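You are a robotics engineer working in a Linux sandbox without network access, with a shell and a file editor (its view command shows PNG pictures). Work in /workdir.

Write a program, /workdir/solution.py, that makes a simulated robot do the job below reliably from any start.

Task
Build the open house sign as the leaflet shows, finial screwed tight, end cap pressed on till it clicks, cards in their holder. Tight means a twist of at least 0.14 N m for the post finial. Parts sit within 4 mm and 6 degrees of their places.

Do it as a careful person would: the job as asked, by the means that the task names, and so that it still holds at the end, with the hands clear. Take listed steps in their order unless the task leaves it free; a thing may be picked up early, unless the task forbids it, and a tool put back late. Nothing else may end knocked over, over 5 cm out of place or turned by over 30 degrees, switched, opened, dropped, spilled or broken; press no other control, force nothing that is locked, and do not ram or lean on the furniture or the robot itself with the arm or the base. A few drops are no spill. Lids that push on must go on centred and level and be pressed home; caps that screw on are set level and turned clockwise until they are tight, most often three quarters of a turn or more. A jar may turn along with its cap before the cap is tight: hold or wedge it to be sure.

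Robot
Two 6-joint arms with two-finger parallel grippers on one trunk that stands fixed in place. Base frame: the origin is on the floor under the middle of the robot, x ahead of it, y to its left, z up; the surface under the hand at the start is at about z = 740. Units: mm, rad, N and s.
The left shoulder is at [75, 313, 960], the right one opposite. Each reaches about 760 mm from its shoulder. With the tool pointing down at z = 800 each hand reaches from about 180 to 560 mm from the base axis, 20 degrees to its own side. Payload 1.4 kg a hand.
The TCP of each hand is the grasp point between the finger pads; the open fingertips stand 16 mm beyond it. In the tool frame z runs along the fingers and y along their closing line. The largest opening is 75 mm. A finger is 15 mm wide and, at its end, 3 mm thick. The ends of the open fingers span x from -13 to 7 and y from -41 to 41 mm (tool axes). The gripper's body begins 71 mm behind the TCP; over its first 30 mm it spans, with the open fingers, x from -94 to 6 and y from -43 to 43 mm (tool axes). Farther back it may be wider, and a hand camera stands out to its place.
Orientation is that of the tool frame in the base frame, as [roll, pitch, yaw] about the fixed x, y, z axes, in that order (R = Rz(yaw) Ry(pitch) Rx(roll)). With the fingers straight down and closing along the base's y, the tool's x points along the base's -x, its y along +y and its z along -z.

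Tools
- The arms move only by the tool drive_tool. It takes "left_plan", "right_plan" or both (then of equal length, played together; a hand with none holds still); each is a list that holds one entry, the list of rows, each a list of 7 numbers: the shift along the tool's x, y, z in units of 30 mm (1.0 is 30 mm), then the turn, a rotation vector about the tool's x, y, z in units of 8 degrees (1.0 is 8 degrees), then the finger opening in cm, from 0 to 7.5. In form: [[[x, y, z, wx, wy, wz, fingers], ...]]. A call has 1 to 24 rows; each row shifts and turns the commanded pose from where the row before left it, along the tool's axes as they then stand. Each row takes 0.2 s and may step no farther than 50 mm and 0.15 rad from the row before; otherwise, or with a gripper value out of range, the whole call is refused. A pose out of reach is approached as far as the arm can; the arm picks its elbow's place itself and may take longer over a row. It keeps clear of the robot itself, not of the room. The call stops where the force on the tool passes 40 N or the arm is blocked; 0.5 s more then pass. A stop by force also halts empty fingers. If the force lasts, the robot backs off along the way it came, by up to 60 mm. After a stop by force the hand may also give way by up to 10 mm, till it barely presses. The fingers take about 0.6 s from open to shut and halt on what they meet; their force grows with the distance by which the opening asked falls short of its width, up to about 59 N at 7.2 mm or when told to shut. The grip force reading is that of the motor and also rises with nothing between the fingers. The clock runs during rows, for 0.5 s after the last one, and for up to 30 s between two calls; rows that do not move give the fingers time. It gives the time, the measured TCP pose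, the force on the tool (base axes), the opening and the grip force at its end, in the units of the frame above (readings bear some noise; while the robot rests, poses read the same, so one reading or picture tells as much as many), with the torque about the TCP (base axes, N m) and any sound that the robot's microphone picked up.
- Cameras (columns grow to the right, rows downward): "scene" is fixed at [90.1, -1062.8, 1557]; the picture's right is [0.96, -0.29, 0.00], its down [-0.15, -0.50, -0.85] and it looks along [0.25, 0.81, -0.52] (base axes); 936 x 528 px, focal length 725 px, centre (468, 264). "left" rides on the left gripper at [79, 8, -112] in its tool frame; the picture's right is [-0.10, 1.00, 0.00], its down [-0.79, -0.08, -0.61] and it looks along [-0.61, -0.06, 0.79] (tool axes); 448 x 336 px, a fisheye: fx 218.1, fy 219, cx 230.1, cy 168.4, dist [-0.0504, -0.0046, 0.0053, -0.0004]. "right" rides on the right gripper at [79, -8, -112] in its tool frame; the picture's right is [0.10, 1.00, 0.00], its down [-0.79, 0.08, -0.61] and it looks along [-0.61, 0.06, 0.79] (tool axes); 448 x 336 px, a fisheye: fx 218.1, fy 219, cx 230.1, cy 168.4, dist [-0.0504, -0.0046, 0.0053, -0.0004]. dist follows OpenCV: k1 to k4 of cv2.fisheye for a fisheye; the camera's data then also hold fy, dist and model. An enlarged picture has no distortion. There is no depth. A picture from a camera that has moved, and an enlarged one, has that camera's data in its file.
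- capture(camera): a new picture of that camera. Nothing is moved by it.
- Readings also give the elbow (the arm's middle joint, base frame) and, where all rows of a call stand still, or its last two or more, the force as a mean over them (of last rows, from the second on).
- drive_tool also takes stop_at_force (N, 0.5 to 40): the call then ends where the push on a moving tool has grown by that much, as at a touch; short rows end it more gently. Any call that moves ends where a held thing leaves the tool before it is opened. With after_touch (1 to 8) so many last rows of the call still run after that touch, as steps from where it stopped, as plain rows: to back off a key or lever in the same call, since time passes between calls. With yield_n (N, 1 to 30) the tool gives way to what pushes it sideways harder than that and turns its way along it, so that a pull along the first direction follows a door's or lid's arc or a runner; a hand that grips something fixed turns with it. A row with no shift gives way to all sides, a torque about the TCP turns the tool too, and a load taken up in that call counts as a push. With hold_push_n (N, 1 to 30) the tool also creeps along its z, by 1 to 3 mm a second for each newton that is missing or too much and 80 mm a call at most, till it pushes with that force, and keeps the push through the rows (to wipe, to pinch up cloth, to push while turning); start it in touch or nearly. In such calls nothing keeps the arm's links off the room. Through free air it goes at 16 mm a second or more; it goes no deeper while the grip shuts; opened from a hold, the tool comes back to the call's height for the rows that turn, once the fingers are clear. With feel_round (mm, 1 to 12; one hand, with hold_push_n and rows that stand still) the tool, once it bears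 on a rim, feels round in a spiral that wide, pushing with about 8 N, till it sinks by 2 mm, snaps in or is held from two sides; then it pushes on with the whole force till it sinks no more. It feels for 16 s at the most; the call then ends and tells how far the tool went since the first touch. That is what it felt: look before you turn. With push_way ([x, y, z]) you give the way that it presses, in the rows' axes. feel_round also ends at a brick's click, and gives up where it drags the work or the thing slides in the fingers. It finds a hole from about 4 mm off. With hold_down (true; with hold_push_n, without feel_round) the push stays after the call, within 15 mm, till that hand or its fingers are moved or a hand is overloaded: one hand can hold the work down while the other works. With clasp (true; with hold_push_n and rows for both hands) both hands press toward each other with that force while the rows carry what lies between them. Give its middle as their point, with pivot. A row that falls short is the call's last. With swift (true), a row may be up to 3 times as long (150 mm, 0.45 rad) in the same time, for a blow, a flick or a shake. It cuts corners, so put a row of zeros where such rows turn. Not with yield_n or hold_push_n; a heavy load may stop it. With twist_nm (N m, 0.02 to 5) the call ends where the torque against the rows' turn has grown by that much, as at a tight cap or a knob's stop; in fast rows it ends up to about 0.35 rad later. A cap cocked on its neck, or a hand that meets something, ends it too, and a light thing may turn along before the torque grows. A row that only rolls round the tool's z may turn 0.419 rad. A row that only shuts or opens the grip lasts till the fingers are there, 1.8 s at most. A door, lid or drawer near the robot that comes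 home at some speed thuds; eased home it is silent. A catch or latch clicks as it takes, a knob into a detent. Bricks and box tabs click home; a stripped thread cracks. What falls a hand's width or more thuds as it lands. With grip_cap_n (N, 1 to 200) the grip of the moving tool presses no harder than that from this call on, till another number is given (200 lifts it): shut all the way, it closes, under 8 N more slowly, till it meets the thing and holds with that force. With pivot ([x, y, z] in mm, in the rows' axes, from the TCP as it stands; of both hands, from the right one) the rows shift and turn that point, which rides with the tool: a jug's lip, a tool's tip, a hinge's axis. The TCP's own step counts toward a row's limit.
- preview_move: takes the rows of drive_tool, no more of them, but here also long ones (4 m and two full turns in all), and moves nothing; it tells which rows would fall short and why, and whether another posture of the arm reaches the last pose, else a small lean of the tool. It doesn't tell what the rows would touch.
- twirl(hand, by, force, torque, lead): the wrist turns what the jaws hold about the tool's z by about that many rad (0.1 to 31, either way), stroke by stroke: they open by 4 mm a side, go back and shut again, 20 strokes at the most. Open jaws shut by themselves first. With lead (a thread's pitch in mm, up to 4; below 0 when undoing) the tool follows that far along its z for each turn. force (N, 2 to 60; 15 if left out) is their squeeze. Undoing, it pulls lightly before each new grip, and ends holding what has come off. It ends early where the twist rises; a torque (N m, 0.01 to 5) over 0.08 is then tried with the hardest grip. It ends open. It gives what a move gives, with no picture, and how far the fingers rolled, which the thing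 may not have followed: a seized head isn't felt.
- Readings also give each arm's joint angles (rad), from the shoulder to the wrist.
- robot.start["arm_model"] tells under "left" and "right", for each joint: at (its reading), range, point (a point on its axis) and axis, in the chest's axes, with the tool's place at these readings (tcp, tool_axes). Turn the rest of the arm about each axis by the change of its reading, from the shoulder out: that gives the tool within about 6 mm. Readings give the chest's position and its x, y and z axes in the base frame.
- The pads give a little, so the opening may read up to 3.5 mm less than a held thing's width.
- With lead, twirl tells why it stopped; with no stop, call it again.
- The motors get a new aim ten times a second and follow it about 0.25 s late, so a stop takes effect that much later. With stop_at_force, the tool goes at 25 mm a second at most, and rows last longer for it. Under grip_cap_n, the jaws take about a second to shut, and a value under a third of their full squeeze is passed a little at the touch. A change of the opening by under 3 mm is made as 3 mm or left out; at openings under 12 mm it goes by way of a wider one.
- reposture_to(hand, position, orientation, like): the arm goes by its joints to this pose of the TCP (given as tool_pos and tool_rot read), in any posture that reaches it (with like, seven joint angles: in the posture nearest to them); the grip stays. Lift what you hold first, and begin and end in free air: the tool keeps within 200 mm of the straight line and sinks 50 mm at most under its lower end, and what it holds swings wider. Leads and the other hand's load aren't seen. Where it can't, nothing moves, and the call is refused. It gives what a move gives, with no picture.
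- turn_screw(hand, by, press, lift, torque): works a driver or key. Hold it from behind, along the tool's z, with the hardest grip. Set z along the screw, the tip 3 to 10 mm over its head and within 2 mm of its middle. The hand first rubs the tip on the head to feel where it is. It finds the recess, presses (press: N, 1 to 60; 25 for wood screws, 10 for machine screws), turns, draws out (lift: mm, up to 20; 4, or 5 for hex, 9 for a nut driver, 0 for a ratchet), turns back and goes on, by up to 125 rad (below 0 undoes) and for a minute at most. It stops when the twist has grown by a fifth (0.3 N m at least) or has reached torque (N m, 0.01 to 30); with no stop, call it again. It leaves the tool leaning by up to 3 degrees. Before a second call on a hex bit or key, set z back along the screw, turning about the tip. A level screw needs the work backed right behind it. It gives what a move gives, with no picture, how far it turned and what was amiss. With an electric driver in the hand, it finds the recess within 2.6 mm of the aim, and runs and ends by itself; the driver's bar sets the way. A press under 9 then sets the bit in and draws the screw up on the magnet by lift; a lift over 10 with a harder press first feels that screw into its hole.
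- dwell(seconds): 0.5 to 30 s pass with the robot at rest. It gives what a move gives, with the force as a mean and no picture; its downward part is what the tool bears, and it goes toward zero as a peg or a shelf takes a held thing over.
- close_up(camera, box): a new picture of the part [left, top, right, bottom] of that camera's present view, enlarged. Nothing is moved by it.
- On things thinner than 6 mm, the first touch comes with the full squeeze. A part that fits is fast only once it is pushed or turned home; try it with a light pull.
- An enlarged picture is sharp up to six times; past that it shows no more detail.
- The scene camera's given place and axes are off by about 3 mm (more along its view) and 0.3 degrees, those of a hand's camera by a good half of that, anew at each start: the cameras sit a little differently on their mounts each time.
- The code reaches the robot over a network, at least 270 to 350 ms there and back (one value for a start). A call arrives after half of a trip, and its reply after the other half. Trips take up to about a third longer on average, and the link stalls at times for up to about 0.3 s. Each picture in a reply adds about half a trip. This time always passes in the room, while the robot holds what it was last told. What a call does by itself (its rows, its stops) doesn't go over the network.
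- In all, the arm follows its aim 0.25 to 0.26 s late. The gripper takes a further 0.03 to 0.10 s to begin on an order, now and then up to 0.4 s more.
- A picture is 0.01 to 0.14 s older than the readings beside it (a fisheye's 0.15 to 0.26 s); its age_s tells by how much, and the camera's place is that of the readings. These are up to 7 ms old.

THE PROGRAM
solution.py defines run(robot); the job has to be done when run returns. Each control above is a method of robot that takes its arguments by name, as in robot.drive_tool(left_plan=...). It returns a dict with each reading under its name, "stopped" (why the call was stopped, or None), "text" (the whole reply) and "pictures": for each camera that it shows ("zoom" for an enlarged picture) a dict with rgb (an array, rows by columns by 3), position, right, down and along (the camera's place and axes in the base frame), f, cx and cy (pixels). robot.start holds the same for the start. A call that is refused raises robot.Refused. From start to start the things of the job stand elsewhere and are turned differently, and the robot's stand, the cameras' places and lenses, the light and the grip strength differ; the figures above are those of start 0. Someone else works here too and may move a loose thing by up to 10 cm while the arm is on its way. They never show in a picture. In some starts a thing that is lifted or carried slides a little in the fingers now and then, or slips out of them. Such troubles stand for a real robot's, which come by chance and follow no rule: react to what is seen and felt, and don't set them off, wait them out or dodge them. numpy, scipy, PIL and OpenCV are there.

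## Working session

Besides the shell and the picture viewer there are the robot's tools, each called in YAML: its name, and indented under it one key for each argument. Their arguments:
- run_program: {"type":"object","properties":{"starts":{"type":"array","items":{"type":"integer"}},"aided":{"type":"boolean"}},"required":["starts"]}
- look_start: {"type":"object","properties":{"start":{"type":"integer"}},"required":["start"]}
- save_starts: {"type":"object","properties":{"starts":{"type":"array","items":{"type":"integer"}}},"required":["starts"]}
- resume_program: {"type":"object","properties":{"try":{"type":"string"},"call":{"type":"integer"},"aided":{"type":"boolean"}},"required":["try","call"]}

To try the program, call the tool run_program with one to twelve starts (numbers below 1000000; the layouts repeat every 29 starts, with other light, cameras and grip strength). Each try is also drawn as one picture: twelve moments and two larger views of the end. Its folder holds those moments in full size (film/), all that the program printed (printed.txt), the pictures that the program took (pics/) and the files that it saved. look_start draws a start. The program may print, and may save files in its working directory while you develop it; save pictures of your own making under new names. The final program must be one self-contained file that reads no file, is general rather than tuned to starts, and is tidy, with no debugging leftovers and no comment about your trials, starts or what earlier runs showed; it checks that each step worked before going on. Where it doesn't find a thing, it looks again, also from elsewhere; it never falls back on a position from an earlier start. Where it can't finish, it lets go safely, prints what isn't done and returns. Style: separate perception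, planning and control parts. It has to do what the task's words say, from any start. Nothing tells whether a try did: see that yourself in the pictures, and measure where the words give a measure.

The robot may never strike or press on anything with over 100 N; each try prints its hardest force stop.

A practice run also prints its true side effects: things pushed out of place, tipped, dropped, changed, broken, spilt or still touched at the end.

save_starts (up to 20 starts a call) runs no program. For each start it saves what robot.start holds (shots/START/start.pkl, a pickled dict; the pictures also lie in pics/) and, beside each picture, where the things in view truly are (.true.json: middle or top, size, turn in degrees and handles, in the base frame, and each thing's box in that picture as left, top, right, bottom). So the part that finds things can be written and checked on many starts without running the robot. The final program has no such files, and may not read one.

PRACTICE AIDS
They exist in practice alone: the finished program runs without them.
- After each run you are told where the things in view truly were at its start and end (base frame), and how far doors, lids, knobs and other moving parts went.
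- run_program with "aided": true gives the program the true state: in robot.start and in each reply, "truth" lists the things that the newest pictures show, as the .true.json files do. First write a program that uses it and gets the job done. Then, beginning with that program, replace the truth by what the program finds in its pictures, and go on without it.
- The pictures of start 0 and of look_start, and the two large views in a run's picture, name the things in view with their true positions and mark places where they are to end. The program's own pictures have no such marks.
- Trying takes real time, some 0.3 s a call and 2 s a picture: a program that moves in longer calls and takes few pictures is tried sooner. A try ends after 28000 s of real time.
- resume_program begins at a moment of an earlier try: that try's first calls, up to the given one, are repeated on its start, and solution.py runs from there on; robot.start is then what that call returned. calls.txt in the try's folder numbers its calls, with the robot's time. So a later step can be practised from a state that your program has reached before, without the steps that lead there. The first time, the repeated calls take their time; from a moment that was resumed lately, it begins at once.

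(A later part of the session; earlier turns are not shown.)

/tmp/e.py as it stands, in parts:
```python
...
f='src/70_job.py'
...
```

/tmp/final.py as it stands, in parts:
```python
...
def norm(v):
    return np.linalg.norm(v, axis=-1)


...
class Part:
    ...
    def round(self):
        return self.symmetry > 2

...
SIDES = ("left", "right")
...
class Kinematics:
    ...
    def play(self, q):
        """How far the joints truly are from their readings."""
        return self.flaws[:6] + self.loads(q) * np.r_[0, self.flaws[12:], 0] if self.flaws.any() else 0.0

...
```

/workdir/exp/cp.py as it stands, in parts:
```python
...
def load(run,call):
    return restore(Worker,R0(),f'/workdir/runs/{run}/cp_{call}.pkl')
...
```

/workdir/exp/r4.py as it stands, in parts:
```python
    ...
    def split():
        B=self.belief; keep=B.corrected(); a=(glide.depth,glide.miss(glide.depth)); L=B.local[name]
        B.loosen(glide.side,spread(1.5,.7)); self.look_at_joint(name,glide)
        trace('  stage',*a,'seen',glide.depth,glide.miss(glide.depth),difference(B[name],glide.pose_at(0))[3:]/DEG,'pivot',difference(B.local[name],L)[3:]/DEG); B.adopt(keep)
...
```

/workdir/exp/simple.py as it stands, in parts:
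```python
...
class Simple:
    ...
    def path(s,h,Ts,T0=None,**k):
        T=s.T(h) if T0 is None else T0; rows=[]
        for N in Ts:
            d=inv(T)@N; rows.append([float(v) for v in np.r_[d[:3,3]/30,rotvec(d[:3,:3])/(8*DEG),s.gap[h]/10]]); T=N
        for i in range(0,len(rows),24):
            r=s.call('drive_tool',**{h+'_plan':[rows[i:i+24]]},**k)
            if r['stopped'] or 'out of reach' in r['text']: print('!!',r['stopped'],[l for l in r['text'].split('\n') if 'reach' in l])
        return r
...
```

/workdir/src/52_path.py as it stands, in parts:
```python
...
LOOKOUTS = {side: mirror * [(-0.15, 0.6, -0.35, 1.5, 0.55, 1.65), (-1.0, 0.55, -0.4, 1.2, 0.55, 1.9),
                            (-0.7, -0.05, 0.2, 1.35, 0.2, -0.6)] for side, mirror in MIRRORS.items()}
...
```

View /workdir/runs/058_start247/film.png

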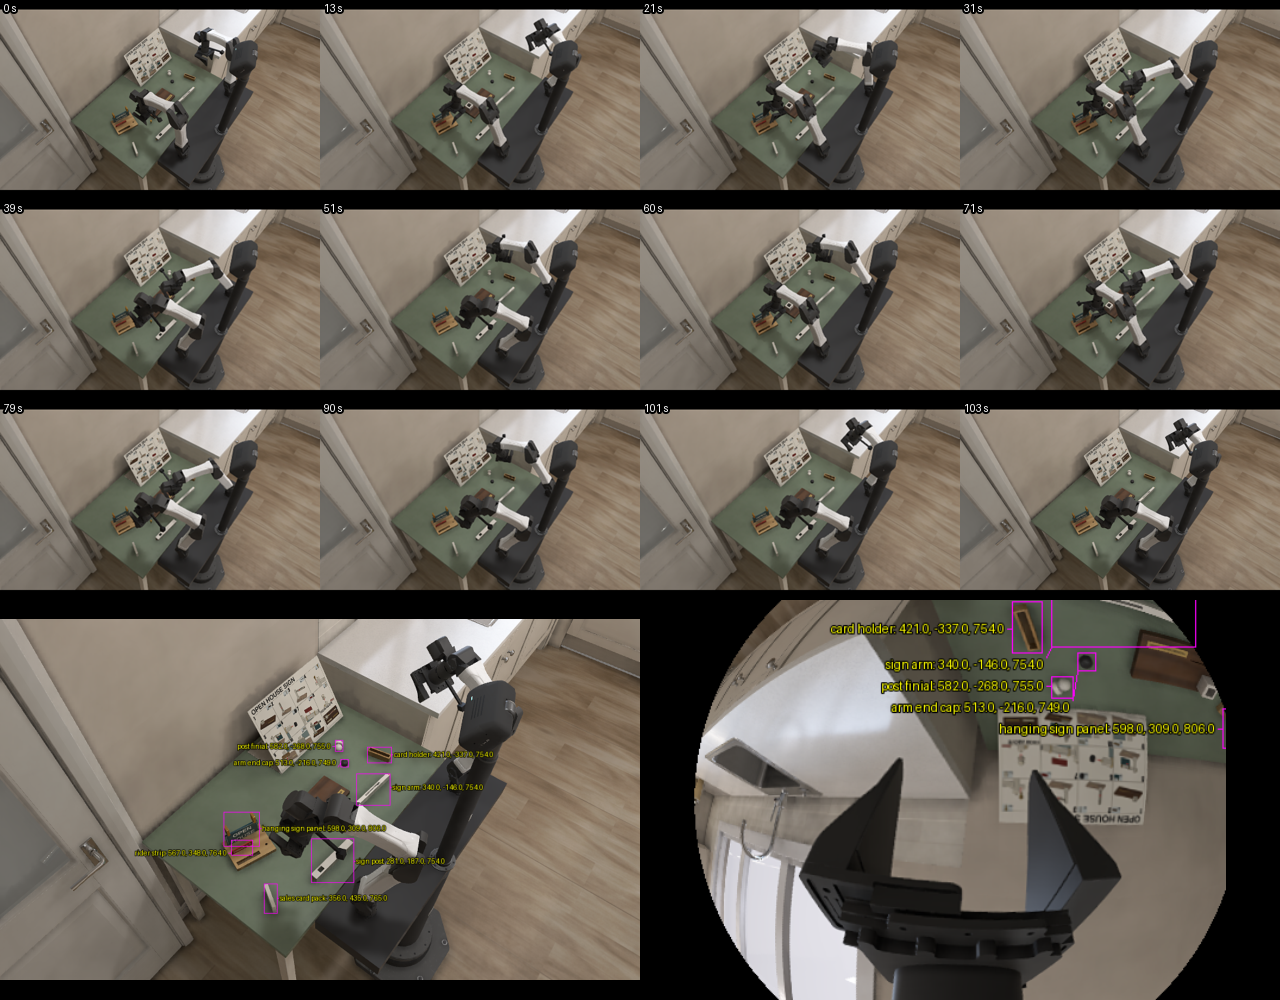

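```bash
cd /workdir && cat > exp/t13.py <<'E'
import sys,time; sys.path.insert(0,'/workdir/exp')
from cp import *
os.chdir('/tmp')
for d in sorted(glob.glob('/workdir/runs/05[678]*'),key=lambda d:int(d.split('start')[1])%29):
    run=os.path.basename(d); cs=sorted(int(f.split('_')[-1][:-4]) for f in glob.glob(d+'/cp_*'))
    if cs[-1]<500: continue
    B=load(run,cs[-1]).belief
    print(int(run.split('start')[1])%29,run[-3:],*[(B.arms[s].play(LOOKOUTS[s][0])*100).round() for s in SIDES])
E
python3 exp/t13.py; grep -E "LAG" runs/05*/trace.txt | grep -v -E " 1\.4[0-9] +-?0\.5[0-9] +-?1\.6" | python3 -c "
import sys,re,numpy as np
for l in sys.stdin:
    v=re.findall(r'\[([^\]]*)\]',l); a=np.array(v[0].split(),float); q=np.array(v[1].split(),float)
    if np.linalg.norm(a[3:])>2.3: print(int(l.split('start')[1].split('/')[0])%29,l[5:18],l.split(':')[1].split()[0],a.round(),q,v[2])
"; grep -n "room" src/55_grasp.py | head
```

```text
0 232 [ 0.  2.  1. -3.  0. 11.] [ 0.  1.  0. -1. -2. -6.]
0 261 [ 1.  2.  1. -3. -0. 11.] [ 1.  0.  1. -1. -2. -6.]
1 233 [ 1.  1.  1.  4. -2.  0.] [-0.  1. -0.  1.  1.  3.]
2 234 [ 0.  1.  2. -2. -2.  4.] [-2.  2. -0. -1.  6.  8.]
3 264 [ 1.  1.  1.  6. -1. -7.] [ -0.   1.  -0.   8.   2. -12.]
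3 235 [ 1.  1.  1.  6. -1. -7.] [ -1.   1.   0.   7.   2. -12.]
4 236 [-0.  2.  0.  1.  2.  3.] [ 1.  1.  0. -3. -2.  5.]
7 239 [ 0.  1.  0. -8. -1. -8.] [ 1.  2.  1.  5. -2.  3.]
8 240 [-1.  2.  0.  0.  1. -4.] [ 0.  1. -0.  4. -1. -4.]
9 212 [-0.  2.  0.  1.  0. -3.] [-0.  1. -0.  7.  2.  1.]
9 241 [-0.  2.  0.  1.  0. -3.] [ 0.  1. -0.  6.  2.  1.]
10 213 [ 1.  0.  0. -8. -3. -1.] [ 1.  3. -1.  4. -2.  4.]
11 214 [-2.  1.  1.  3.  4.  3.] [-1.  1.  1.  2.  1. 11.]
11 243 [-1.  1.  1.  3.  3.  3.] [-1.  1.  1.  1.  2. 11.]
12 215 [-0.  1.  1. -5. -1. -2.] [-1.  2.  0. -3.  4. -3.]
13 216 [-1.  1.  0. -4.  1. -5.] [-1.  1.  0. -1.  3.  1.]
14 217 [ 0.  1. -0.  2.  0. -1.] [ 0.  2.  1. -2. -0. -8.]
15 218 [ 1.  0.  0. -5. -4.  2.] [ 1.  0. -1. 11. -2. -3.]
16 219 [-0.  1.  1. -3.  0. -1.] [-1.  1. -0. -2.  1.  0.]
17 249 [ 0.  1. -0. -3. -1.  3.] [ 0.  1.  1.  1. -1. -4.]
17 220 [-0.  1. -1. -3. -1.  2.] [ 0.  2.  1.  1. -1. -4.]
18 221 [ 1.  1.  0. -3. -2.  3.] [ 2.  0.  0.  5. -5.  0.]
19 222 [ -0.   1.   1.  -3.   2. -10.] [1. 2. 0. 3. 1. 3.]
20 223 [-1.  2.  1.  2.  4. -3.] [-0.  1.  1. -0.  2. -5.]
20 252 [-2.  2.  1.  2.  4. -3.] [-1.  1.  1. -1.  2. -5.]
21 224 [-0.  2. -1.  5. -1.  3.] [-1. -0.  1.  2.  1. -1.]
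22 225 [-1.  1.  0. -2.  3.  2.] [ 0.  1.  0. -2.  0.  3.]
23 226 [ 0.  1.  1.  3. -1.  4.] [-1.  1.  0. -0.  3. -1.]
24 227 [-1.  2.  0.  2.  3.  2.] [-0.  2.  1. -2.  0. -1.]
25 228 [-0.  0.  1.  8.  0. -6.] [ 0.  1.  1.  0. -2. -5.]
25 257 [ 0.  1. -0.  9.  1. -5.] [ 1.  1.  1. -0. -2. -5.]
26 229 [-0.  1.  0. -2.  0.  0.] [ 1.  1.  0.  4. -2.  2.]
27 259 [ 1.  1.  0. -3. -1. -1.] [ 0.  2. -0.  2.  0.  4.]
27 230 [-1.  2.  0. -4. -2. -1.] [-1.  1. -0.  2.  0.  4.]
28 231 [ 0.  0.  1. -7.  1. -1.] [1. 1. 0. 5. 2. 4.]
18 050_start47/t 611 [-4. -3. -6.  0.  2. -1.] [-0.14  0.62 -0.4   1.52  0.56  1.64] -4.7, 1.2, -1.2
18 050_start47/t 611 [-4. -3. -6.  0.  2. -1.] [-0.14  0.62 -0.4   1.52  0.56  1.64] -4.7, 1.2, -1.2
18 050_start47/t 727 [-6.  4. -7.  2.  2.  1.] [-1.04  0.68 -0.04 -0.3   1.08 -0.34] -2.8, 4.2, 0.0
18 050_start47/t 727 [-6.  4. -7.  2.  2.  1.] [-1.04  0.68 -0.04 -0.3   1.08 -0.34] -2.8, 4.2, 0.0
18 050_start47/t 759 [ -4.   6. -10.   1.   2.   1.] [-1.06  0.68 -0.03 -0.33  1.11 -0.32] -1.6, 3.1, 1.2
18 050_start47/t 759 [ -4.   6. -10.   1.   2.   1.] [-1.06  0.68 -0.03 -0.33  1.11 -0.32] -1.6, 3.1, 1.2
18 050_start47/t 811 [-3.  3. -9.  1.  2. -0.] [-1.11  0.62  0.04 -0.27  1.16 -0.38] -0.3, -1.0, 1.8
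18 050_start47/t 812 [ -3.   2. -10.   1.   2.  -1.] [-1.09  0.65  0.   -0.25  1.14 -0.39] -2.0, 4.3, 0.9
18 050_start47/t 819 [-3.  3. -9.  1.  2. -0.] [-1.05  0.67 -0.03 -0.25  1.11 -0.38] -2.5, 4.9, 0.9
18 050_start47/t 828 [-5.  4. -7.  2.  2.  1.] [-1.05  0.68 -0.04 -0.3   1.09 -0.35] -1.8, 5.0, 0.0
18 050_start47/t 828 [-5.  4. -7.  2.  2.  1.] [-1.05  0.68 -0.04 -0.3   1.09 -0.35] -1.8, 5.0, 0.0
18 050_start47/t 1071 [ 335.  -70. -576.  -16.   50.  -21.] [ 0.68 -0.35 -0.22  0.37  0.26 -0.39] -0.2, -1.0, -2.4
19 050_start48/t 201 [-12.  -0.  -4.  -0.   3.   1.] [ 0.03  1.06 -1.12  1.48  0.52  1.58] -5.6, 1.0, -1.4
19 050_start48/t 201 [-12.  -0.  -4.  -0.   3.   1.] [ 0.03  1.06 -1.12  1.48  0.52  1.58] -5.6, 1.0, -1.4
19 050_start48/t 444 [-0. -1.  2. -3. -1.  1.] [-1.04  0.17  0.56 -0.64  0.97 -0.16] 1.5, -4.2, -1.3
19 050_start48/t 444 [-0. -1.  2. -3. -1.  1.] [-1.04  0.17  0.56 -0.64  0.97 -0.16] 1.5, -4.2, -1.3
24 050_start53/t 912 [-2. -1. -9.  2.  1. -0.] [-0.32 -0.36 -0.13  1.35 -0.03  0.01] 1.2, -0.4, 2.8
24 050_start53/t 912 [-2. -1. -9.  2.  1. -0.] [-0.32 -0.36 -0.13  1.35 -0.03  0.01] 1.2, -0.4, 2.8
13 050_start71/t 1423 [11.  8.  8.  3. -2. -1.] [ 0.5   1.11 -0.51  0.14 -0.23  0.14] -5.3, -4.1, 1.5
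13 050_start71/t 1423 [11.  8.  8.  3. -2. -1.] [ 0.5   1.11 -0.51  0.14 -0.23  0.14] -5.3, -4.1, 1.5
13 050_start71/t 1429 [10.  6. 13.  2. -2. -1.] [ 0.51  1.12 -0.51  0.14 -0.22  0.15] 2.9, 1.2, -1.7
13 050_start71/t 1429 [10.  6. 13.  2. -2. -1.] [ 0.51  1.12 -0.51  0.14 -0.22  0.15] 2.9, 1.2, -1.7
13 050_start71/t 1444 [10.  7.  9.  2. -2. -1.] [ 0.5   1.12 -0.52  0.14 -0.22  0.15] -6.4, -4.0, 1.5
13 050_start71/t 1444 [10.  7.  9.  2. -2. -1.] [ 0.5   1.12 -0.52  0.14 -0.22  0.15] -6.4, -4.0, 1.5
13 050_start71/t 1451 [10.  6. 10.  2. -2. -0.] [ 0.5   1.13 -0.52  0.15 -0.22  0.16] 5.8, 3.6, -1.9
13 050_start71/t 1451 [10.  6. 10.  2. -2. -0.] [ 0.5   1.13 -0.52  0.15 -0.22  0.16] 5.8, 3.6, -1.9
13 050_start71/t 1466 [ 9.  7.  7.  2. -1. -1.] [ 0.5   1.14 -0.55  0.15 -0.23  0.15] -6.9, -3.5, 1.9
13 050_start71/t 1466 [ 9.  7.  7.  2. -1. -1.] [ 0.5   1.14 -0.55  0.15 -0.23  0.15] -6.9, -3.5, 1.9
13 050_start71/t 1473 [10.  6. 13.  2. -2. -0.] [ 0.51  1.15 -0.55  0.15 -0.23  0.16] 7.9, 2.6, -1.9
13 050_start71/t 1473 [10.  6. 13.  2. -2. -0.] [ 0.51  1.15 -0.55  0.15 -0.23  0.16] 7.9, 2.6, -1.9
13 050_start71/t 1488 [ 9.  7.  9.  2. -2. -1.] [ 0.5   1.15 -0.56  0.16 -0.23  0.15] -5.6, -3.7, 0.2
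13 050_start71/t 1488 [ 9.  7.  9.  2. -2. -1.] [ 0.5   1.15 -0.56  0.16 -0.23  0.15] -5.6, -3.7, 0.2
13 050_start71/t 1510 [ 8.  7.  8.  2. -1. -1.] [ 0.51  1.15 -0.55  0.15 -0.23  0.15] -6.3, -3.5, 1.6
13 050_start71/t 1510 [ 8.  7.  8.  2. -1. -1.] [ 0.51  1.15 -0.55  0.15 -0.23  0.15] -6.3, -3.5, 1.6
13 050_start71/t 1521 [ 9.  6. 10.  2. -2. -0.] [ 0.51  1.15 -0.56  0.16 -0.23  0.16] 6.4, 4.1, -1.5
13 050_start71/t 1521 [ 9.  6. 10.  2. -2. -0.] [ 0.51  1.15 -0.56  0.16 -0.23  0.16] 6.4, 4.1, -1.5
13 050_start71/t 1536 [ 8.  7.  5.  2. -1. -1.] [ 0.51  1.14 -0.56  0.16 -0.23  0.15] -6.8, -3.0, 1.8
13 050_start71/t 1536 [ 8.  7.  5.  2. -1. -1.] [ 0.51  1.14 -0.56  0.16 -0.23  0.15] -6.8, -3.0, 1.8
4 051_start33/t 1657 [10. -1.  0. -0. -3.  1.] [-0.35  0.63  0.29  0.4  -0.69 -2.04] -0.4, 0.3, 2.1
4 051_start33/t 1657 [10. -1.  0. -0. -3.  1.] [-0.35  0.63  0.29  0.4  -0.69 -2.04] -0.4, 0.3, 2.1
4 051_start33/t 1665 [10. -1.  0.  0. -3.  1.] [-0.35  0.63  0.29  0.39 -0.69 -2.04] 1.1, 0.0, 0.2
4 051_start33/t 1665 [10. -1.  0.  0. -3.  1.] [-0.35  0.63  0.29  0.39 -0.69 -2.04] 1.1, 0.0, 0.2
4 051_start33/t 1681 [10.  1.  0.  0. -3.  1.] [-0.34  0.63  0.3   0.37 -0.7  -2.04] 0.9, -0.9, -0.9
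4 051_start33/t 1681 [10.  1.  0.  0. -3.  1.] [-0.34  0.63  0.3   0.37 -0.7  -2.04] 0.9, -0.9, -0.9
4 051_start33/t 1689 [10.  0.  0.  0. -3.  1.] [-0.34  0.63  0.3   0.37 -0.7  -2.04] -6.8, -0.2, -1.1
4 051_start33/t 1689 [10.  0.  0.  0. -3.  1.] [-0.34  0.63  0.3   0.37 -0.7  -2.04] -6.8, -0.2, -1.1
16 052_start74/t 1230 [ 1. -4. -7.  2.  1. -1.] [-0.31 -0.38 -0.1   1.35 -0.03  0.02] 1.5, 0.7, 1.9
16 052_start74/t 1230 [ 1. -4. -7.  2.  1. -1.] [-0.31 -0.38 -0.1   1.35 -0.03  0.02] 1.5, 0.7, 1.9
16 052_start74/t 1270 [-5. -3. -8. -2.  2. -0.] [-0.54  0.56  0.71  0.33  0.55  1.57] -3.1, -4.3, 10.9
16 052_start74/t 1296 [-5. 14.  9.  2.  0. -1.] [ 0.96  1.04 -0.37  0.27  0.04 -0.08] -3.2, -5.6, 2.3
16 052_start74/t 1296 [-5. 14.  9.  2.  0. -1.] [ 0.96  1.04 -0.37  0.27  0.04 -0.08] -3.2, -5.6, 2.3
16 052_start74/t 1300 [-1. 14. 13.  3. -0. -1.] [ 0.98  1.06 -0.42  0.26  0.05 -0.06] -0.8, -1.6, -0.1
19 052_start77/t 345 [ 1.  1.  4. -3. -1.  1.] [-1.02  0.19  0.53 -0.6   0.95 -0.19] 2.2, -3.1, -1.3
19 052_start77/t 345 [ 1.  1.  4. -3. -1.  1.] [-1.02  0.19  0.53 -0.6   0.95 -0.19] 2.2, -3.1, -1.3
19 052_start77/t 1080 [ 6.  9.  0.  2. -1. -1.] [ 0.94  0.3   0.74 -0.12 -0.71 -0.35] -0.4, -0.9, 1.6
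19 052_start77/t 1080 [ 6.  9.  0.  2. -1. -1.] [ 0.94  0.3   0.74 -0.12 -0.71 -0.35] -0.4, -0.9, 1.6
28 052_start86/t 460 [-7. -1. -0.  0.  2.  0.] [ 0.21  0.88 -0.87  1.45  0.88 -1.28] -5.7, 0.7, -1.2
28 052_start86/t 460 [-7. -1. -0.  0.  2.  0.] [ 0.21  0.88 -0.87  1.45  0.88 -1.28] -5.7, 0.7, -1.2
28 052_start86/t 536 [-18.  -2.  -2.  -1.   5.   0.] [ 0.21  0.99 -1.06  1.45  0.9  -1.33] -7.4, 0.3, -2.8
28 052_start86/t 538 [-18.  -3.  -3.  -1.   5.   0.] [ 0.21  0.99 -1.06  1.45  0.9  -1.33] 0.5, 1.2, -0.7
6 052_start93/t 968 [ 391.  -38. -736.  -30.   67.  -27.] [ 0.85 -0.11 -0.77  0.27 -0.13 -0.02] 1.0, 0.6, 1.3
9 053_start96/t 509 [ -6.   1. -12.   1.   3.  -0.] [-0.36  0.71  0.28 -0.53  0.3  -0.15] -8.0, 1.5, 5.3
9 053_start96/t 510 [ -8.   2. -15.   1.   3.  -0.] [-0.36  0.71  0.27 -0.53  0.3  -0.15] -8.5, 2.8, 5.6
9 053_start96/t 550 [-11.   3. -17.   1.   4.  -1.] [-0.35  0.68  0.15 -0.22  0.28 -0.19] -8.3, 1.7, 7.5
9 053_start96/t 595 [13. -9. 20. -3. -5. -0.] [-0.33  0.66 -0.22  0.44  0.24 -0.18] 0.5, -1.0, -18.0
9 053_start96/t 595 [13. -9. 20. -3. -5. -0.] [-0.33  0.66 -0.22  0.44  0.24 -0.18] 0.5, -1.0, -18.0
9 053_start96/t 598 [ 2. -9.  0. -3. -1.  1.] [-0.34  0.62 -0.12  0.35  0.24 -0.19] 4.5, 0.5, -1.7
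9 053_start96/t 598 [ 2. -9.  0. -3. -1.  1.] [-0.34  0.62 -0.12  0.35  0.24 -0.19] 4.5, 0.5, -1.7
9 053_start96/t 667 [ 24. -18.  19.  -5.  -7.  -1.] [-0.31  0.46  0.06  0.33  0.19 -0.09] 0.1, -1.3, -12.5
9 053_start96/t 667 [ 24. -18.  19.  -5.  -7.  -1.] [-0.31  0.46  0.06  0.33  0.19 -0.09] 0.1, -1.3, -12.5
9 053_start96/t 670 [ 22. -15.  18.  -5.  -6.   0.] [-0.32  0.48 -0.01  0.4   0.21 -0.1 ] -7.2, 3.8, -16.6
9 053_start96/t 670 [ 22. -15.  18.  -5.  -6.   0.] [-0.32  0.48 -0.01  0.4   0.21 -0.1 ] -7.2, 3.8, -16.6
9 053_start96/t 767 [ 22. -17.  23.  -5.  -7.  -1.] [-0.23  0.28  0.31  0.22  0.07  0.03] 6.7, -2.2, -15.7
9 053_start96/t 767 [ 22. -17.  23.  -5.  -7.  -1.] [-0.23  0.28  0.31  0.22  0.07  0.03] 6.7, -2.2, -15.7
9 053_start96/t 770 [ 23. -15.  19.  -5.  -6.   0.] [-0.24  0.32  0.26  0.27  0.09  0.01] -4.6, 1.8, -15.1
9 053_start96/t 770 [ 23. -15.  19.  -5.  -6.   0.] [-0.24  0.32  0.26  0.27  0.09  0.01] -4.6, 1.8, -15.1
9 053_start96/t 912 [ -5. -24. -11.  -5.   3.   3.] [-0.69  0.81 -0.47  1.24  0.08 -1.64] 0.7, 11.5, 23.8
9 053_start96/t 912 [ -5. -24. -11.  -5.   3.   3.] [-0.69  0.81 -0.47  1.24  0.08 -1.64] 0.7, 11.5, 23.8
9 053_start96/t 915 [ -5. -27. -10.  -6.   3.   2.] [-0.69  0.81 -0.48  1.24  0.08 -1.64] -0.6, 11.8, 23.6
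9 053_start96/t 915 [ -5. -27. -10.  -6.   3.   2.] [-0.69  0.81 -0.48  1.24  0.08 -1.64] -0.6, 11.8, 23.6
9 053_start96/t 1643 [-15. -14.  -7.  -4.   4.  -4.] [-0.69  0.95 -0.71  1.3   0.06 -1.41] 5.0, 5.0, 18.5
9 053_start96/t 1643 [-15. -14.  -7.  -4.   4.  -4.] [-0.69  0.95 -0.71  1.3   0.06 -1.41] 5.0, 5.0, 18.5
9 053_start96/t 1645 [13. -8.  2. -3. -5. -1.] [ 0.35 -0.35 -0.09  1.4   0.06  0.03] 1.9, 0.4, -11.3
9 053_start96/t 1647 [13. -9.  4. -3. -5. -0.] [ 0.35 -0.35 -0.09  1.4   0.06  0.05] -0.8, -0.2, -16.7
9 054_start154/ 639 [-44.   6. -13.   1.  11.   3.] [ 0.36  0.24 -0.17  0.85  0.    1.05] 9.1, -5.7, -4.2
9 054_start38/t 548 [ 2.  2. 11.  2. -1.  0.] [ 0.38  1.02 -0.41 -0.37  1.11 -0.31] 6.2, 0.9, -8.6
9 054_start38/t 552 [ 1.  2. 15.  2. -2.  0.] [ 0.38  1.02 -0.41 -0.38  1.1  -0.29] 9.8, 2.9, -9.4
9 054_start38/t 553 [ 2.  3. 15.  2. -2.  0.] [ 0.38  1.02 -0.39 -0.41  1.1  -0.28] 12.2, 2.9, -9.7
9 054_start38/t 554 [ 2.  3. 17.  2. -2.  0.] [ 0.38  1.02 -0.4  -0.41  1.1  -0.28] 6.1, 0.9, -10.2
9 054_start38/t 555 [ 2.  4. 19.  2. -2.  1.] [ 0.38  1.02 -0.4  -0.4   1.09 -0.28] -1.2, -1.8, -11.9
9 054_start38/t 886 [ 101.  266. -365.  -72.   26.    6.] [ 1.17 -1.14  0.45  0.18 -1.05  1.08] -0.2, 0.3, 2.2
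19 054_start48/t 157 [-14.  -1.  -3.  -0.   3.   0.] [ 0.1   1.   -1.09  1.48  0.69 -1.47] -6.8, 1.0, -1.7
19 054_start48/t 159 [-16.  -1.  -6.  -0.   4.   0.] [ 0.1   1.01 -1.11  1.48  0.69 -1.47] -6.3, -0.3, -2.2
19 054_start48/t 162 [ -4. -14. -11.  -5.   1.   0.] [-0.    0.89 -0.76  1.38  0.81 -1.58] -5.0, 2.7, 5.1
19 054_start48/t 164 [ -2. -12. -12.  -4.   1.   0.] [-0.    0.89 -0.76  1.38  0.8  -1.59] -2.7, 2.8, 6.0
28 055_start202/ 445 [-14.  -2.   0.  -0.   4.   0.] [ 0.21  0.93 -0.94  1.45  0.88 -1.29] -0.9, 0.3, -0.3
28 055_start202/ 447 [-15.  -2.  -2.  -1.   4.   0.] [ 0.21  0.93 -0.95  1.45  0.89 -1.3 ] -7.0, 0.8, -3.4
1 055_start204/ 911 [ 7.  4.  0.  0. -2. -1.] [ 0.13  0.17  1.17 -0.79  0.43  0.53] 0.5, -1.3, 2.6
1 055_start204/ 911 [ 7.  4.  0.  0. -2. -1.] [ 0.13  0.17  1.17 -0.79  0.43  0.53] 0.5, -1.3, 2.6
18 056_start221/ 67 [ 3.  0.  3.  0. -3.  1.] [ 0.15  0.23  0.89 -0.92  0.66 -0.12] 2.8, 1.4, -1.1
18 056_start221/ 67 [ 3.  0.  3.  0. -3.  1.] [ 0.15  0.23  0.89 -0.92  0.66 -0.12] 2.8, 1.4, -1.1
18 056_start221/ 379 [  27.  -24. -466.  -52.   81.   -1.] [ 0.26 -1.24  0.57  0.68 -0.13  1.92] -0.5, 0.4, 1.4
19 056_start222/ 142 [-11.  -1.  -1.  -0.   2.   1.] [ 0.1   1.01 -1.09  1.48  0.7  -1.49] -7.2, 0.7, -1.5
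19 056_start222/ 142 [-11.  -1.  -1.  -0.   2.   1.] [ 0.1   1.01 -1.09  1.48  0.7  -1.49] -7.2, 0.7, -1.5
25 057_start228/ 461 [-18.   1.  -0.   1.   5.  -1.] [ 0.47  0.44 -0.14  0.93  0.44 -0.98] 10.0, 0.2, 0.0
25 057_start228/ 782 [ 7.  1.  0.  0. -3.  1.] [-0.47  0.8  -0.29  0.4  -0.99  0.67] 3.0, -3.4, -1.0
25 057_start228/ 782 [ 7.  1.  0.  0. -3.  1.] [-0.47  0.8  -0.29  0.4  -0.99  0.67] 3.0, -3.4, -1.0
25 057_start228/ 1177 [13.  3.  0.  1. -4.  2.] [-0.47  0.79 -0.26  0.28 -0.92  0.61] 1.5, -3.4, -0.2
25 057_start228/ 1179 [18.  2.  0.  0. -5.  2.] [-0.48  0.79 -0.27  0.31 -0.92  0.62] -7.4, -0.5, -2.1
27 057_start230/ 1124 [23.  5. -3.  1. -6.  1.] [ 0.6   0.53 -0.01  1.12  0.06 -0.5 ] -8.5, -2.1, 1.1
27 057_start230/ 1126 [36.  3. -6. -0. -9.  1.] [ 0.6   0.53 -0.01  1.16  0.11 -0.49] -4.5, 3.6, 5.4
0 057_start232/ 479 [ 3.  7. -6.  3. -1. -0.] [-0.26  0.52  0.6   0.53 -0.21 -1.44] 1.6, 2.4, 12.1
74:def reach_cost(room):
75:    return np.where(room > 0, 6 * np.exp(-np.abs(room) / 0.1), np.inf)
82:    alive, room, clear, last = np.arange(len(widths)), np.inf, AMPLE, None
85:        q, room_here = arm.solve(tools)
86:        room = np.minimum(room, room_here) * (1 if last is None else np.abs(q - last).max(1) < 1.2)
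87:        clear = np.where(room > 0, clear, -1.0)
92:        alive, room, last, clear = (values[clear > 0] for values in (alive, room, q, clear))
95:    costs[alive] = reach_cost(room) + 4 * np.exp(-clear / 2) + 0.25 * np.maximum(-swaying, 0)
305:        """Slides and turns of a pose to the roomiest spots of the table, and the room there."""
```

```bash
cd /workdir && ls && wc -l src/* && grep -n "LOOKOUTS" -r src | head && df -h . | tail -1
```

```text
__pycache__
dev.py
ed.py
exp
final.py
fs.sh
go.sh
lint.py
mk.sh
mocks.sh
ms.sh
old
pics
runs
sheet.py
shots
solution.py
src
start0
tr.sh
v
w.sh
   133 src/00_head.py
   206 src/10_shape.py
   162 src/15_parts.py
   161 src/20_kin.py
   217 src/30_view.py
   246 src/35_belief.py
    80 src/37_find.py
   255 src/38_eyes.py
    78 src/50_space.py
   124 src/52_path.py
   563 src/55_grasp.py
   273 src/60_hands.py
   882 src/70_job.py
  3380 total
src/52_path.py:7:LOOKOUTS = {side: mirror * [(-0.15, 0.6, -0.35, 1.5, 0.55, 1.65), (-1.0, 0.55, -0.4, 1.2, 0.55, 1.9),
src/70_job.py:138:            waiting = [(side, LOOKOUTS[side][order[k % 3]]) for side, order in zip(SIDES, ((0, 1, 2), (1, 0, 2)))
/dev/vda        252G  6.0G   76G   8% /
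```

```bash
cd /workdir && cat src/20_kin.py && cat src/52_path.py
```

```text
# ======================================================================================
# Models: the robot
# ======================================================================================

SIDES = ("left", "right")
OTHER = dict(zip(SIDES, SIDES[::-1]))
WIDEST = 75.0
FINGERTIP = 16.0
CAMERA_SPOT = (79, 0, -112)


def boxes(*ends):
    shape = Shape()
    for low, high in ends:
        shape.solid(corners(low, high), ANY)
    return shape


def make_finger(side):
    """A finger of the shut gripper, in the tool's frame."""
    def cut(z, x_low, x_high, y_low, y_high):
        return [(x, side * y, z) for x in (x_low, x_high) for y in (y_low, y_high)]

    cuts = [cut(FINGERTIP, -5, 6, 0, 3), cut(-8, -28, 6.5, 0, 6.5), cut(-44, -70, 7, 0, 20), cut(-55, -96, 7, 0, 25),
            cut(-74, -96, 8, 0, 26)]
    finger = Shape()
    for near, far in zip(cuts, cuts[1:]):
        finger.solid(np.array(near + far, float), BLACK)
    return finger


FINGERS = {side: make_finger(side) for side in (-1, 1)}
PALM = boxes(((-94, -48, -92), (11, 48, -68)), ((-74, -30, -200), (-14, 30, -90)))
CAMERA_BOOM = boxes(((-14, -12, -135), (80, 12, -118)), ((76, -21, -138), (104, 21, -106)))
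LIMBS = {
    1: boxes(((-42, -45, -60), (42, 45, 305))),
    2: boxes(((-40, -45, -40), (60, 45, 90)), ((40, -35, 28), (278, 35, 92))),
    3: boxes(((-32, -42, -32), (45, 42, 70)), ((36, -42, -25), (112, 42, 100))),
}
STAND = (boxes(((-140, -490, 0), (170, 490, 860)), ((-140, -490, 860), (130, 490, 900)),
               ((-110, -55, 900), (60, 55, 1500)), ((-110, -90, 1500), (220, 90, 1900))), pose())


def axis_turns(axis, angles):
    i, j = (axis + 1) % 3, (axis + 2) % 3
    out = np.zeros(np.shape(angles) + (3, 3))
    out[..., axis, axis] = 1
    out[..., i, i] = out[..., j, j] = np.cos(angles)
    out[..., j, i] = np.sin(angles)
    out[..., i, j] = -out[..., j, i]
    return out


def hand_bodies(tool, gap, boom=True):
    fingers = [(finger, tool @ pose(side * gap / 2 * Y)) for side, finger in FINGERS.items()]
    return fingers + [(PALM, tool)] + [(CAMERA_BOOM, tool)] * boom


class Kinematics:
    """One arm. Its six angles are zero with the upper arm upright and the tool pointing ahead.

    flaws says how the arm differs from its drawing: the offsets of the six joints, the twist of
    its foot, and how far joints 2 to 5 sag for each N m. With no flaws it is the arm as read.
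    """

    AXES = (2, 1, 1, 1, 2, 0)
    LINKS = np.array([[0, 0, 0], [20, 0, 0], [0, 0, 264], [245, 0, 60], [74, 0, 0], [0, 0, 0]], float)
    TOOL = pose((166.3, 0, -44), rot(Y * np.pi / 2))
    WEIGHTS = ((1, 14.4, (0, 0, 132)), (2, 9.6, (122, 0, 54)), (3, 4.6, (58, 0, 54)), (4, 3.9, (0, 0, 0)),
               (5, 5.4, (75, 0, 0)))
    STIFFNESS = np.array([400, 400, 400, 17, 17, 17]) * 1000  # N mm for each rad
    READ_ZERO = np.array([0, 0, np.pi / 2, 0, np.pi / 2, 0])
    READ_INDEX = [0, 1, 3, 4, 5, 6]
    LEAST_FOLD = 0.2

    def __init__(self, side, start):
        model = start["arm_model"][side]
        mirror = -1 if side == "left" else 1
        self.origin = np.array(start["chest position"]) + np.array(model["point"][0]) * (1, 1, 0)
        self.signs = np.array([mirror, 1, 1, 1, -mirror, mirror])
        ends = self.angles(np.transpose(model["range"]))
        self.low, self.high = ends.min(0), ends.max(0)
        self.straight = -np.arctan2(self.LINKS[3, 0], self.LINKS[3, 2])
        self.low[2] = self.straight + self.LEAST_FOLD
        self.flaws = np.zeros(16)
        self.shunned = []  # postures in which the present step has gone wrong

    def angles(self, readings):
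        return (np.array(readings)[..., self.READ_INDEX] - self.READ_ZERO) * self.signs

    def foot(self):
        return pose(self.origin) @ screw(self.flaws[6:12])

    def chain(self, angles):
        frame, out = self.foot(), []
        for j, axis in enumerate(self.AXES):
            frame = frame @ pose(self.LINKS[j], axis_turns(axis, angles[..., j]))
            out.append(frame)
        return out + [frame @ self.TOOL]

    def loads(self, q):
        """The torques (N m) that the arm's weight puts on its joints."""
        frames, torques = self.chain(q), np.zeros(q.shape)
        for link, weight, at in self.WEIGHTS:
            centre = (frames[link] @ pose(at))[..., :3, 3]
            for j in range(1, min(link, 4) + 1):
                lever, axis = centre - frames[j][..., :3, 3], frames[j][..., :3, self.AXES[j]]
                torques[..., j] += weight / 1000 * (lever[..., 0] * axis[..., 1] - lever[..., 1] * axis[..., 0])
        return torques

    def play(self, q):
        """How far the joints truly are from their readings."""
        return self.flaws[:6] + self.loads(q) * np.r_[0, self.flaws[12:], 0] if self.flaws.any() else 0.0

    def frames(self, q):
        """The frames of the six links and of the tool."""
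        q = np.asarray(q, float)
        return self.chain(q + self.play(q))

    def tool(self, q):
        return self.frames(q)[-1]

    def bodies(self, q, gap, boom=True):
        frames = self.frames(q)
        return [(shape, frames[link]) for link, shape in LIMBS.items()] + hand_bodies(frames[-1], gap, boom)

    def jacobian(self, q, point=None):
        """The tool's twist (shift of a point or the TCP, then turn) for a unit turn of each joint."""
        frames = self.frames(q)
        point = frames[-1][..., :3, 3] if point is None else point
        return np.stack([np.concatenate([np.cross(f[..., :3, a], point - f[..., :3, 3]), f[..., :3, a]], -1)
                         for f, a in zip(frames, self.AXES)], -1)

    def compliance(self, q, point):
        """How far a point that moves with the tool gives way for each newton."""
        levers = self.jacobian(q, point)[..., :3, :]
        return levers / self.STIFFNESS @ np.swapaxes(levers, -1, -2)

    def solve(self, tool):
        """Joint angles for tool poses, and the room left to the nearest limit (below 0: out of reach)."""
        wrist = inv(self.foot()) @ tool @ inv(self.TOOL)
        at = wrist[..., :3, 3]
        yaw = np.arctan2(at[..., 1], at[..., 0])
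        axes = axis_turns(2, -yaw) @ wrist[..., :3, :3]
        pitch = np.arctan2(-axes[..., 2, 0], axes[..., 0, 0])
        bend = np.arcsin(np.clip(axes[..., 1, 0], -1, 1))
        roll = np.arctan2(-axes[..., 1, 2], axes[..., 1, 1])
        out = np.hypot(at[..., 0], at[..., 1]) - self.LINKS[1, 0] - self.LINKS[4, 0] * np.cos(pitch)
        up = at[..., 2] + self.LINKS[4, 0] * np.sin(pitch)
        upper, fore = self.LINKS[2, 2], norm(self.LINKS[3])
        cosine = (out ** 2 + up ** 2 - upper ** 2 - fore ** 2) / (2 * upper * fore)
        fold = np.arccos(np.clip(cosine, -1, np.cos(0.8 * self.LEAST_FOLD)))
        shoulder = np.arctan2(out, up) - np.arctan2(fore * np.sin(fold), upper + fore * np.cos(fold))
        elbow = fold + self.straight
        angles = np.stack([yaw, shoulder, elbow, wrap(pitch - shoulder - elbow), bend, roll], -1)
        q = angles - self.play(angles - self.play(angles))
        below = q - self.low
        below[..., 2] = np.cos(self.LEAST_FOLD) - cosine
        return q, np.minimum(below, self.high - q).min(-1)


# ======================================================================================
# Planning: paths and viewpoints
# ======================================================================================

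MIRRORS = {"left": np.ones(6), "right": np.array([-1, 1, 1, 1, -1, -1])}
PARKED = {side: mirror * (0.35, -0.35, -0.1, 1.35, 0, 0) for side, mirror in MIRRORS.items()}
LOOKOUTS = {side: mirror * [(-0.15, 0.6, -0.35, 1.5, 0.55, 1.65), (-1.0, 0.55, -0.4, 1.2, 0.55, 1.9),
                            (-0.7, -0.05, 0.2, 1.35, 0.2, -0.6)] for side, mirror in MIRRORS.items()}
JOINT_LEVERS = np.array([450, 450, 380, 250, 190, 110])  # about how far the hand goes for a radian of each joint
CLUTTER = Space([(TABLE[0], pose(70 * Z))])              # loose things may have been moved anywhere below this
SEARCHES = ((120, 1.0, True), (120, 1.0, False), (200, 0.6, False), (400, 0.2, False))  # postures tried, care, headroom


def joint_line(start, end, step):
    return np.linspace(start, end, int(norm((end - start) * JOINT_LEVERS) / step) + 2)


def escapes(arm, q, random):
    """Postures that lie on straight ways up and back from a given one."""
    tool = arm.tool(q)
    ways = unit(random.uniform(0.2, 1, (24, 2)) @ [Z, -tool[:3, 2]] + random.normal(0, (1, 1, 0.2), (24, 3)))
    found, room = arm.solve(shifted(tool, np.vstack([step * ways for step in (25, 60, 120, 200)])))
    return found[room > 0.03]


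def cheapest_chain(nodes, free):
    """The shortest chain from the first posture to the second whose links are all free, or None."""
    spans = norm((nodes[:, None] - nodes) * JOINT_LEVERS)
    lengths, tried = np.full(spans.shape, np.inf), np.eye(len(nodes), dtype=bool)
    is_sound = functools.cache(lambda a, b: free(joint_line(nodes[a], nodes[b], 8)).all())
    for end in (1, 0) * 4:
        reached = np.isfinite(dijkstra(lengths, indices=end))
        outer = np.flatnonzero(~reached)
        inner = np.where(reached & ~tried, spans, np.inf)[outer].argmin(1)
        outer, inner = (each[~tried[outer, inner]] for each in (outer, inner))
        tried[outer, inner] = tried[inner, outer] = True
        for share in (0.5, 0.1, 0.25, 0.75, 0.04, 0.9, 0.17, 0.37, 0.62):
            keep = free(nodes[inner] + share * (nodes[outer] - nodes[inner]))
            outer, inner = outer[keep], inner[keep]
        lengths[outer, inner] = lengths[inner, outer] = spans[outer, inner] + 20
        while (before := dijkstra(lengths, indices=1, return_predecessors=True)[1])[0] >= 0:
            chain = [0]
            while chain[-1] != 1 and is_sound(chain[-1], before[chain[-1]]):
                chain.append(before[chain[-1]])
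            if chain[-1] == 1:
                return list(nodes[cut_short(chain, is_sound)[1:]])
            lengths[chain[-1], before[chain[-1]]] = lengths[before[chain[-1]], chain[-1]] = np.inf
    return None


def cut_short(chain, is_sound):
    far = max((k for k in range(1, len(chain)) if is_sound(chain[0], chain[k])), default=0)
    return chain[:1] + (cut_short(chain[far:], is_sound) if far else [])


def find_path(arm, space, gap, load, start, goal, searches=SEARCHES):
    """Joint waypoints that keep well clear of everything, except close to both ends; None if there are none.

    A load is not swung high, nor wide of the ground between the ends, so that it would land on the table.
    As the arm sags and a load may slide down, parts are passed over with headroom. Each search takes less
    care than the one before.
    """
    def clearances(q, headroom):
        ample = np.full(len(q), AMPLE)
        return np.stack([space.of_arm(arm, q, gap, load),
                         space.clearance(arm.tool(q) @ load[1], part_skin(load[0])) if load else ample,
                         CLUTTER.of_arm(arm, q, gap, load),
                         raised.of_arm(arm, q, gap, load) if headroom else ample], 1)

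    def free(q, care=1.0, headroom=True):
        places = arm.tool(q)[:, :3, 3]
        away = norm(places[:, None] - end_places)
        near_ends = end_clearances - (5 - 4 * care, 13 - 12 * care, 6, 8) + care * away[..., None] * (0.1, 0.1, 0.2, 0.15)
        needed = np.minimum(near_ends.min(1), (5 + 9 * care, 5 + 14 * care, 0, 19 if load else 10))
        wide = places - np.clip(places, np.minimum(end_places.min(0), 380), np.maximum(end_places.max(0), (0, -np.inf, 1050)))
        return (clearances(q, headroom) >= needed).all(1) & (care * norm(wide) * bool(load) < 60)

    ends, random = np.array([start, goal]), np.random.default_rng(0)
    raised = Space([(shape, shifted(frame, AMPLE * Z)) for shape, frame in space.slender])
    end_clearances, end_places = clearances(ends, True), arm.tool(ends)[:, :3, 3]
    if free(joint_line(start, goal, 8)).all():
        return [goal]
    for count, care, headroom in searches:
        is_free = functools.partial(free, care=care, headroom=headroom)
        shares = np.clip(random.uniform(-0.4, 1.4, (count, 1)), 0, 1)
        scales = random.choice((0.08, 0.2, 0.5), (count, 1))
        nodes = start + shares * (goal - start) + scales * random.normal((0, -0.9, -0.4, 0, 0, 0), 0.7, (count, 6))
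        nodes = np.vstack([np.clip(nodes, arm.low + 0.05, arm.high - 0.05), *(escapes(arm, end, random) for end in ends)])
        if chain := cheapest_chain(np.vstack([ends, nodes[is_free(nodes)]]), is_free):
            if not headroom and searches is SEARCHES: trace("PATH", care, load and load[0])
            return chain
    return None


def gazes(mount, eyes, targets, rolls):
    """Tool poses that put a hand's camera at eyes and show targets in the half of its picture free of fingers."""
    ahead = unit(np.asarray(targets, float) - eyes)
    sideways = unit(np.cross(ahead, -X - Z))
    axes = np.stack([np.cross(sideways, ahead), sideways, ahead], -1) @ axis_turns(2, rolls) @ rot(Y * 14 * DEG)
    return pose(eyes, axes) @ pose(-mount[:3, 3])


def is_hidden(spot, eyes, things):
    far = cast([(shape, shifted(frame, -spot)) for shape, frame in things], unit(eyes - spot).reshape(-1, 3))[0]
    return far.reshape(eyes.shape[:-1]) < norm(eyes - spot)


def viewpoints(belief, side, spots, hiding, keep_off, liking, reach=(170, 330)):
    """Joint angles, best first, from which a hand's camera sees spots.

    hiding may hide the spots, keep_off must not be touched, liking rates unit directions toward the camera.
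    """
    arm, random, centre = belief.arms[side], np.random.default_rng(1), spots.mean(0)
    ways = unit(random.normal(size=(6000, 3)))
    distances = reach[0] + (reach[1] - reach[0]) * random.exponential(0.6, len(ways))
    eyes = centre + ways * distances[:, None]
    q, room = arm.solve(gazes(belief.local[f"{side} camera"], eyes, centre, random.uniform(-2.2, 2.2, len(ways))))
    q, ways, distances, eyes = (values[room > 0.08] for values in (q, ways, distances, eyes))
    seen = np.mean([~is_hidden(spot, eyes, hiding) for spot in spots], 0)
    merit = 4 * seen + liking(ways) - distances / 220 - norm((q - belief.q[side]) * JOINT_LEVERS) / 2500
    q = q[np.argsort(-merit)[:300]]
    return q[(Space(keep_off).of_arm(arm, q, WIDEST) >= AMPLE - 3) & (CLUTTER.of_arm(arm, q, WIDEST) > 0)]
```

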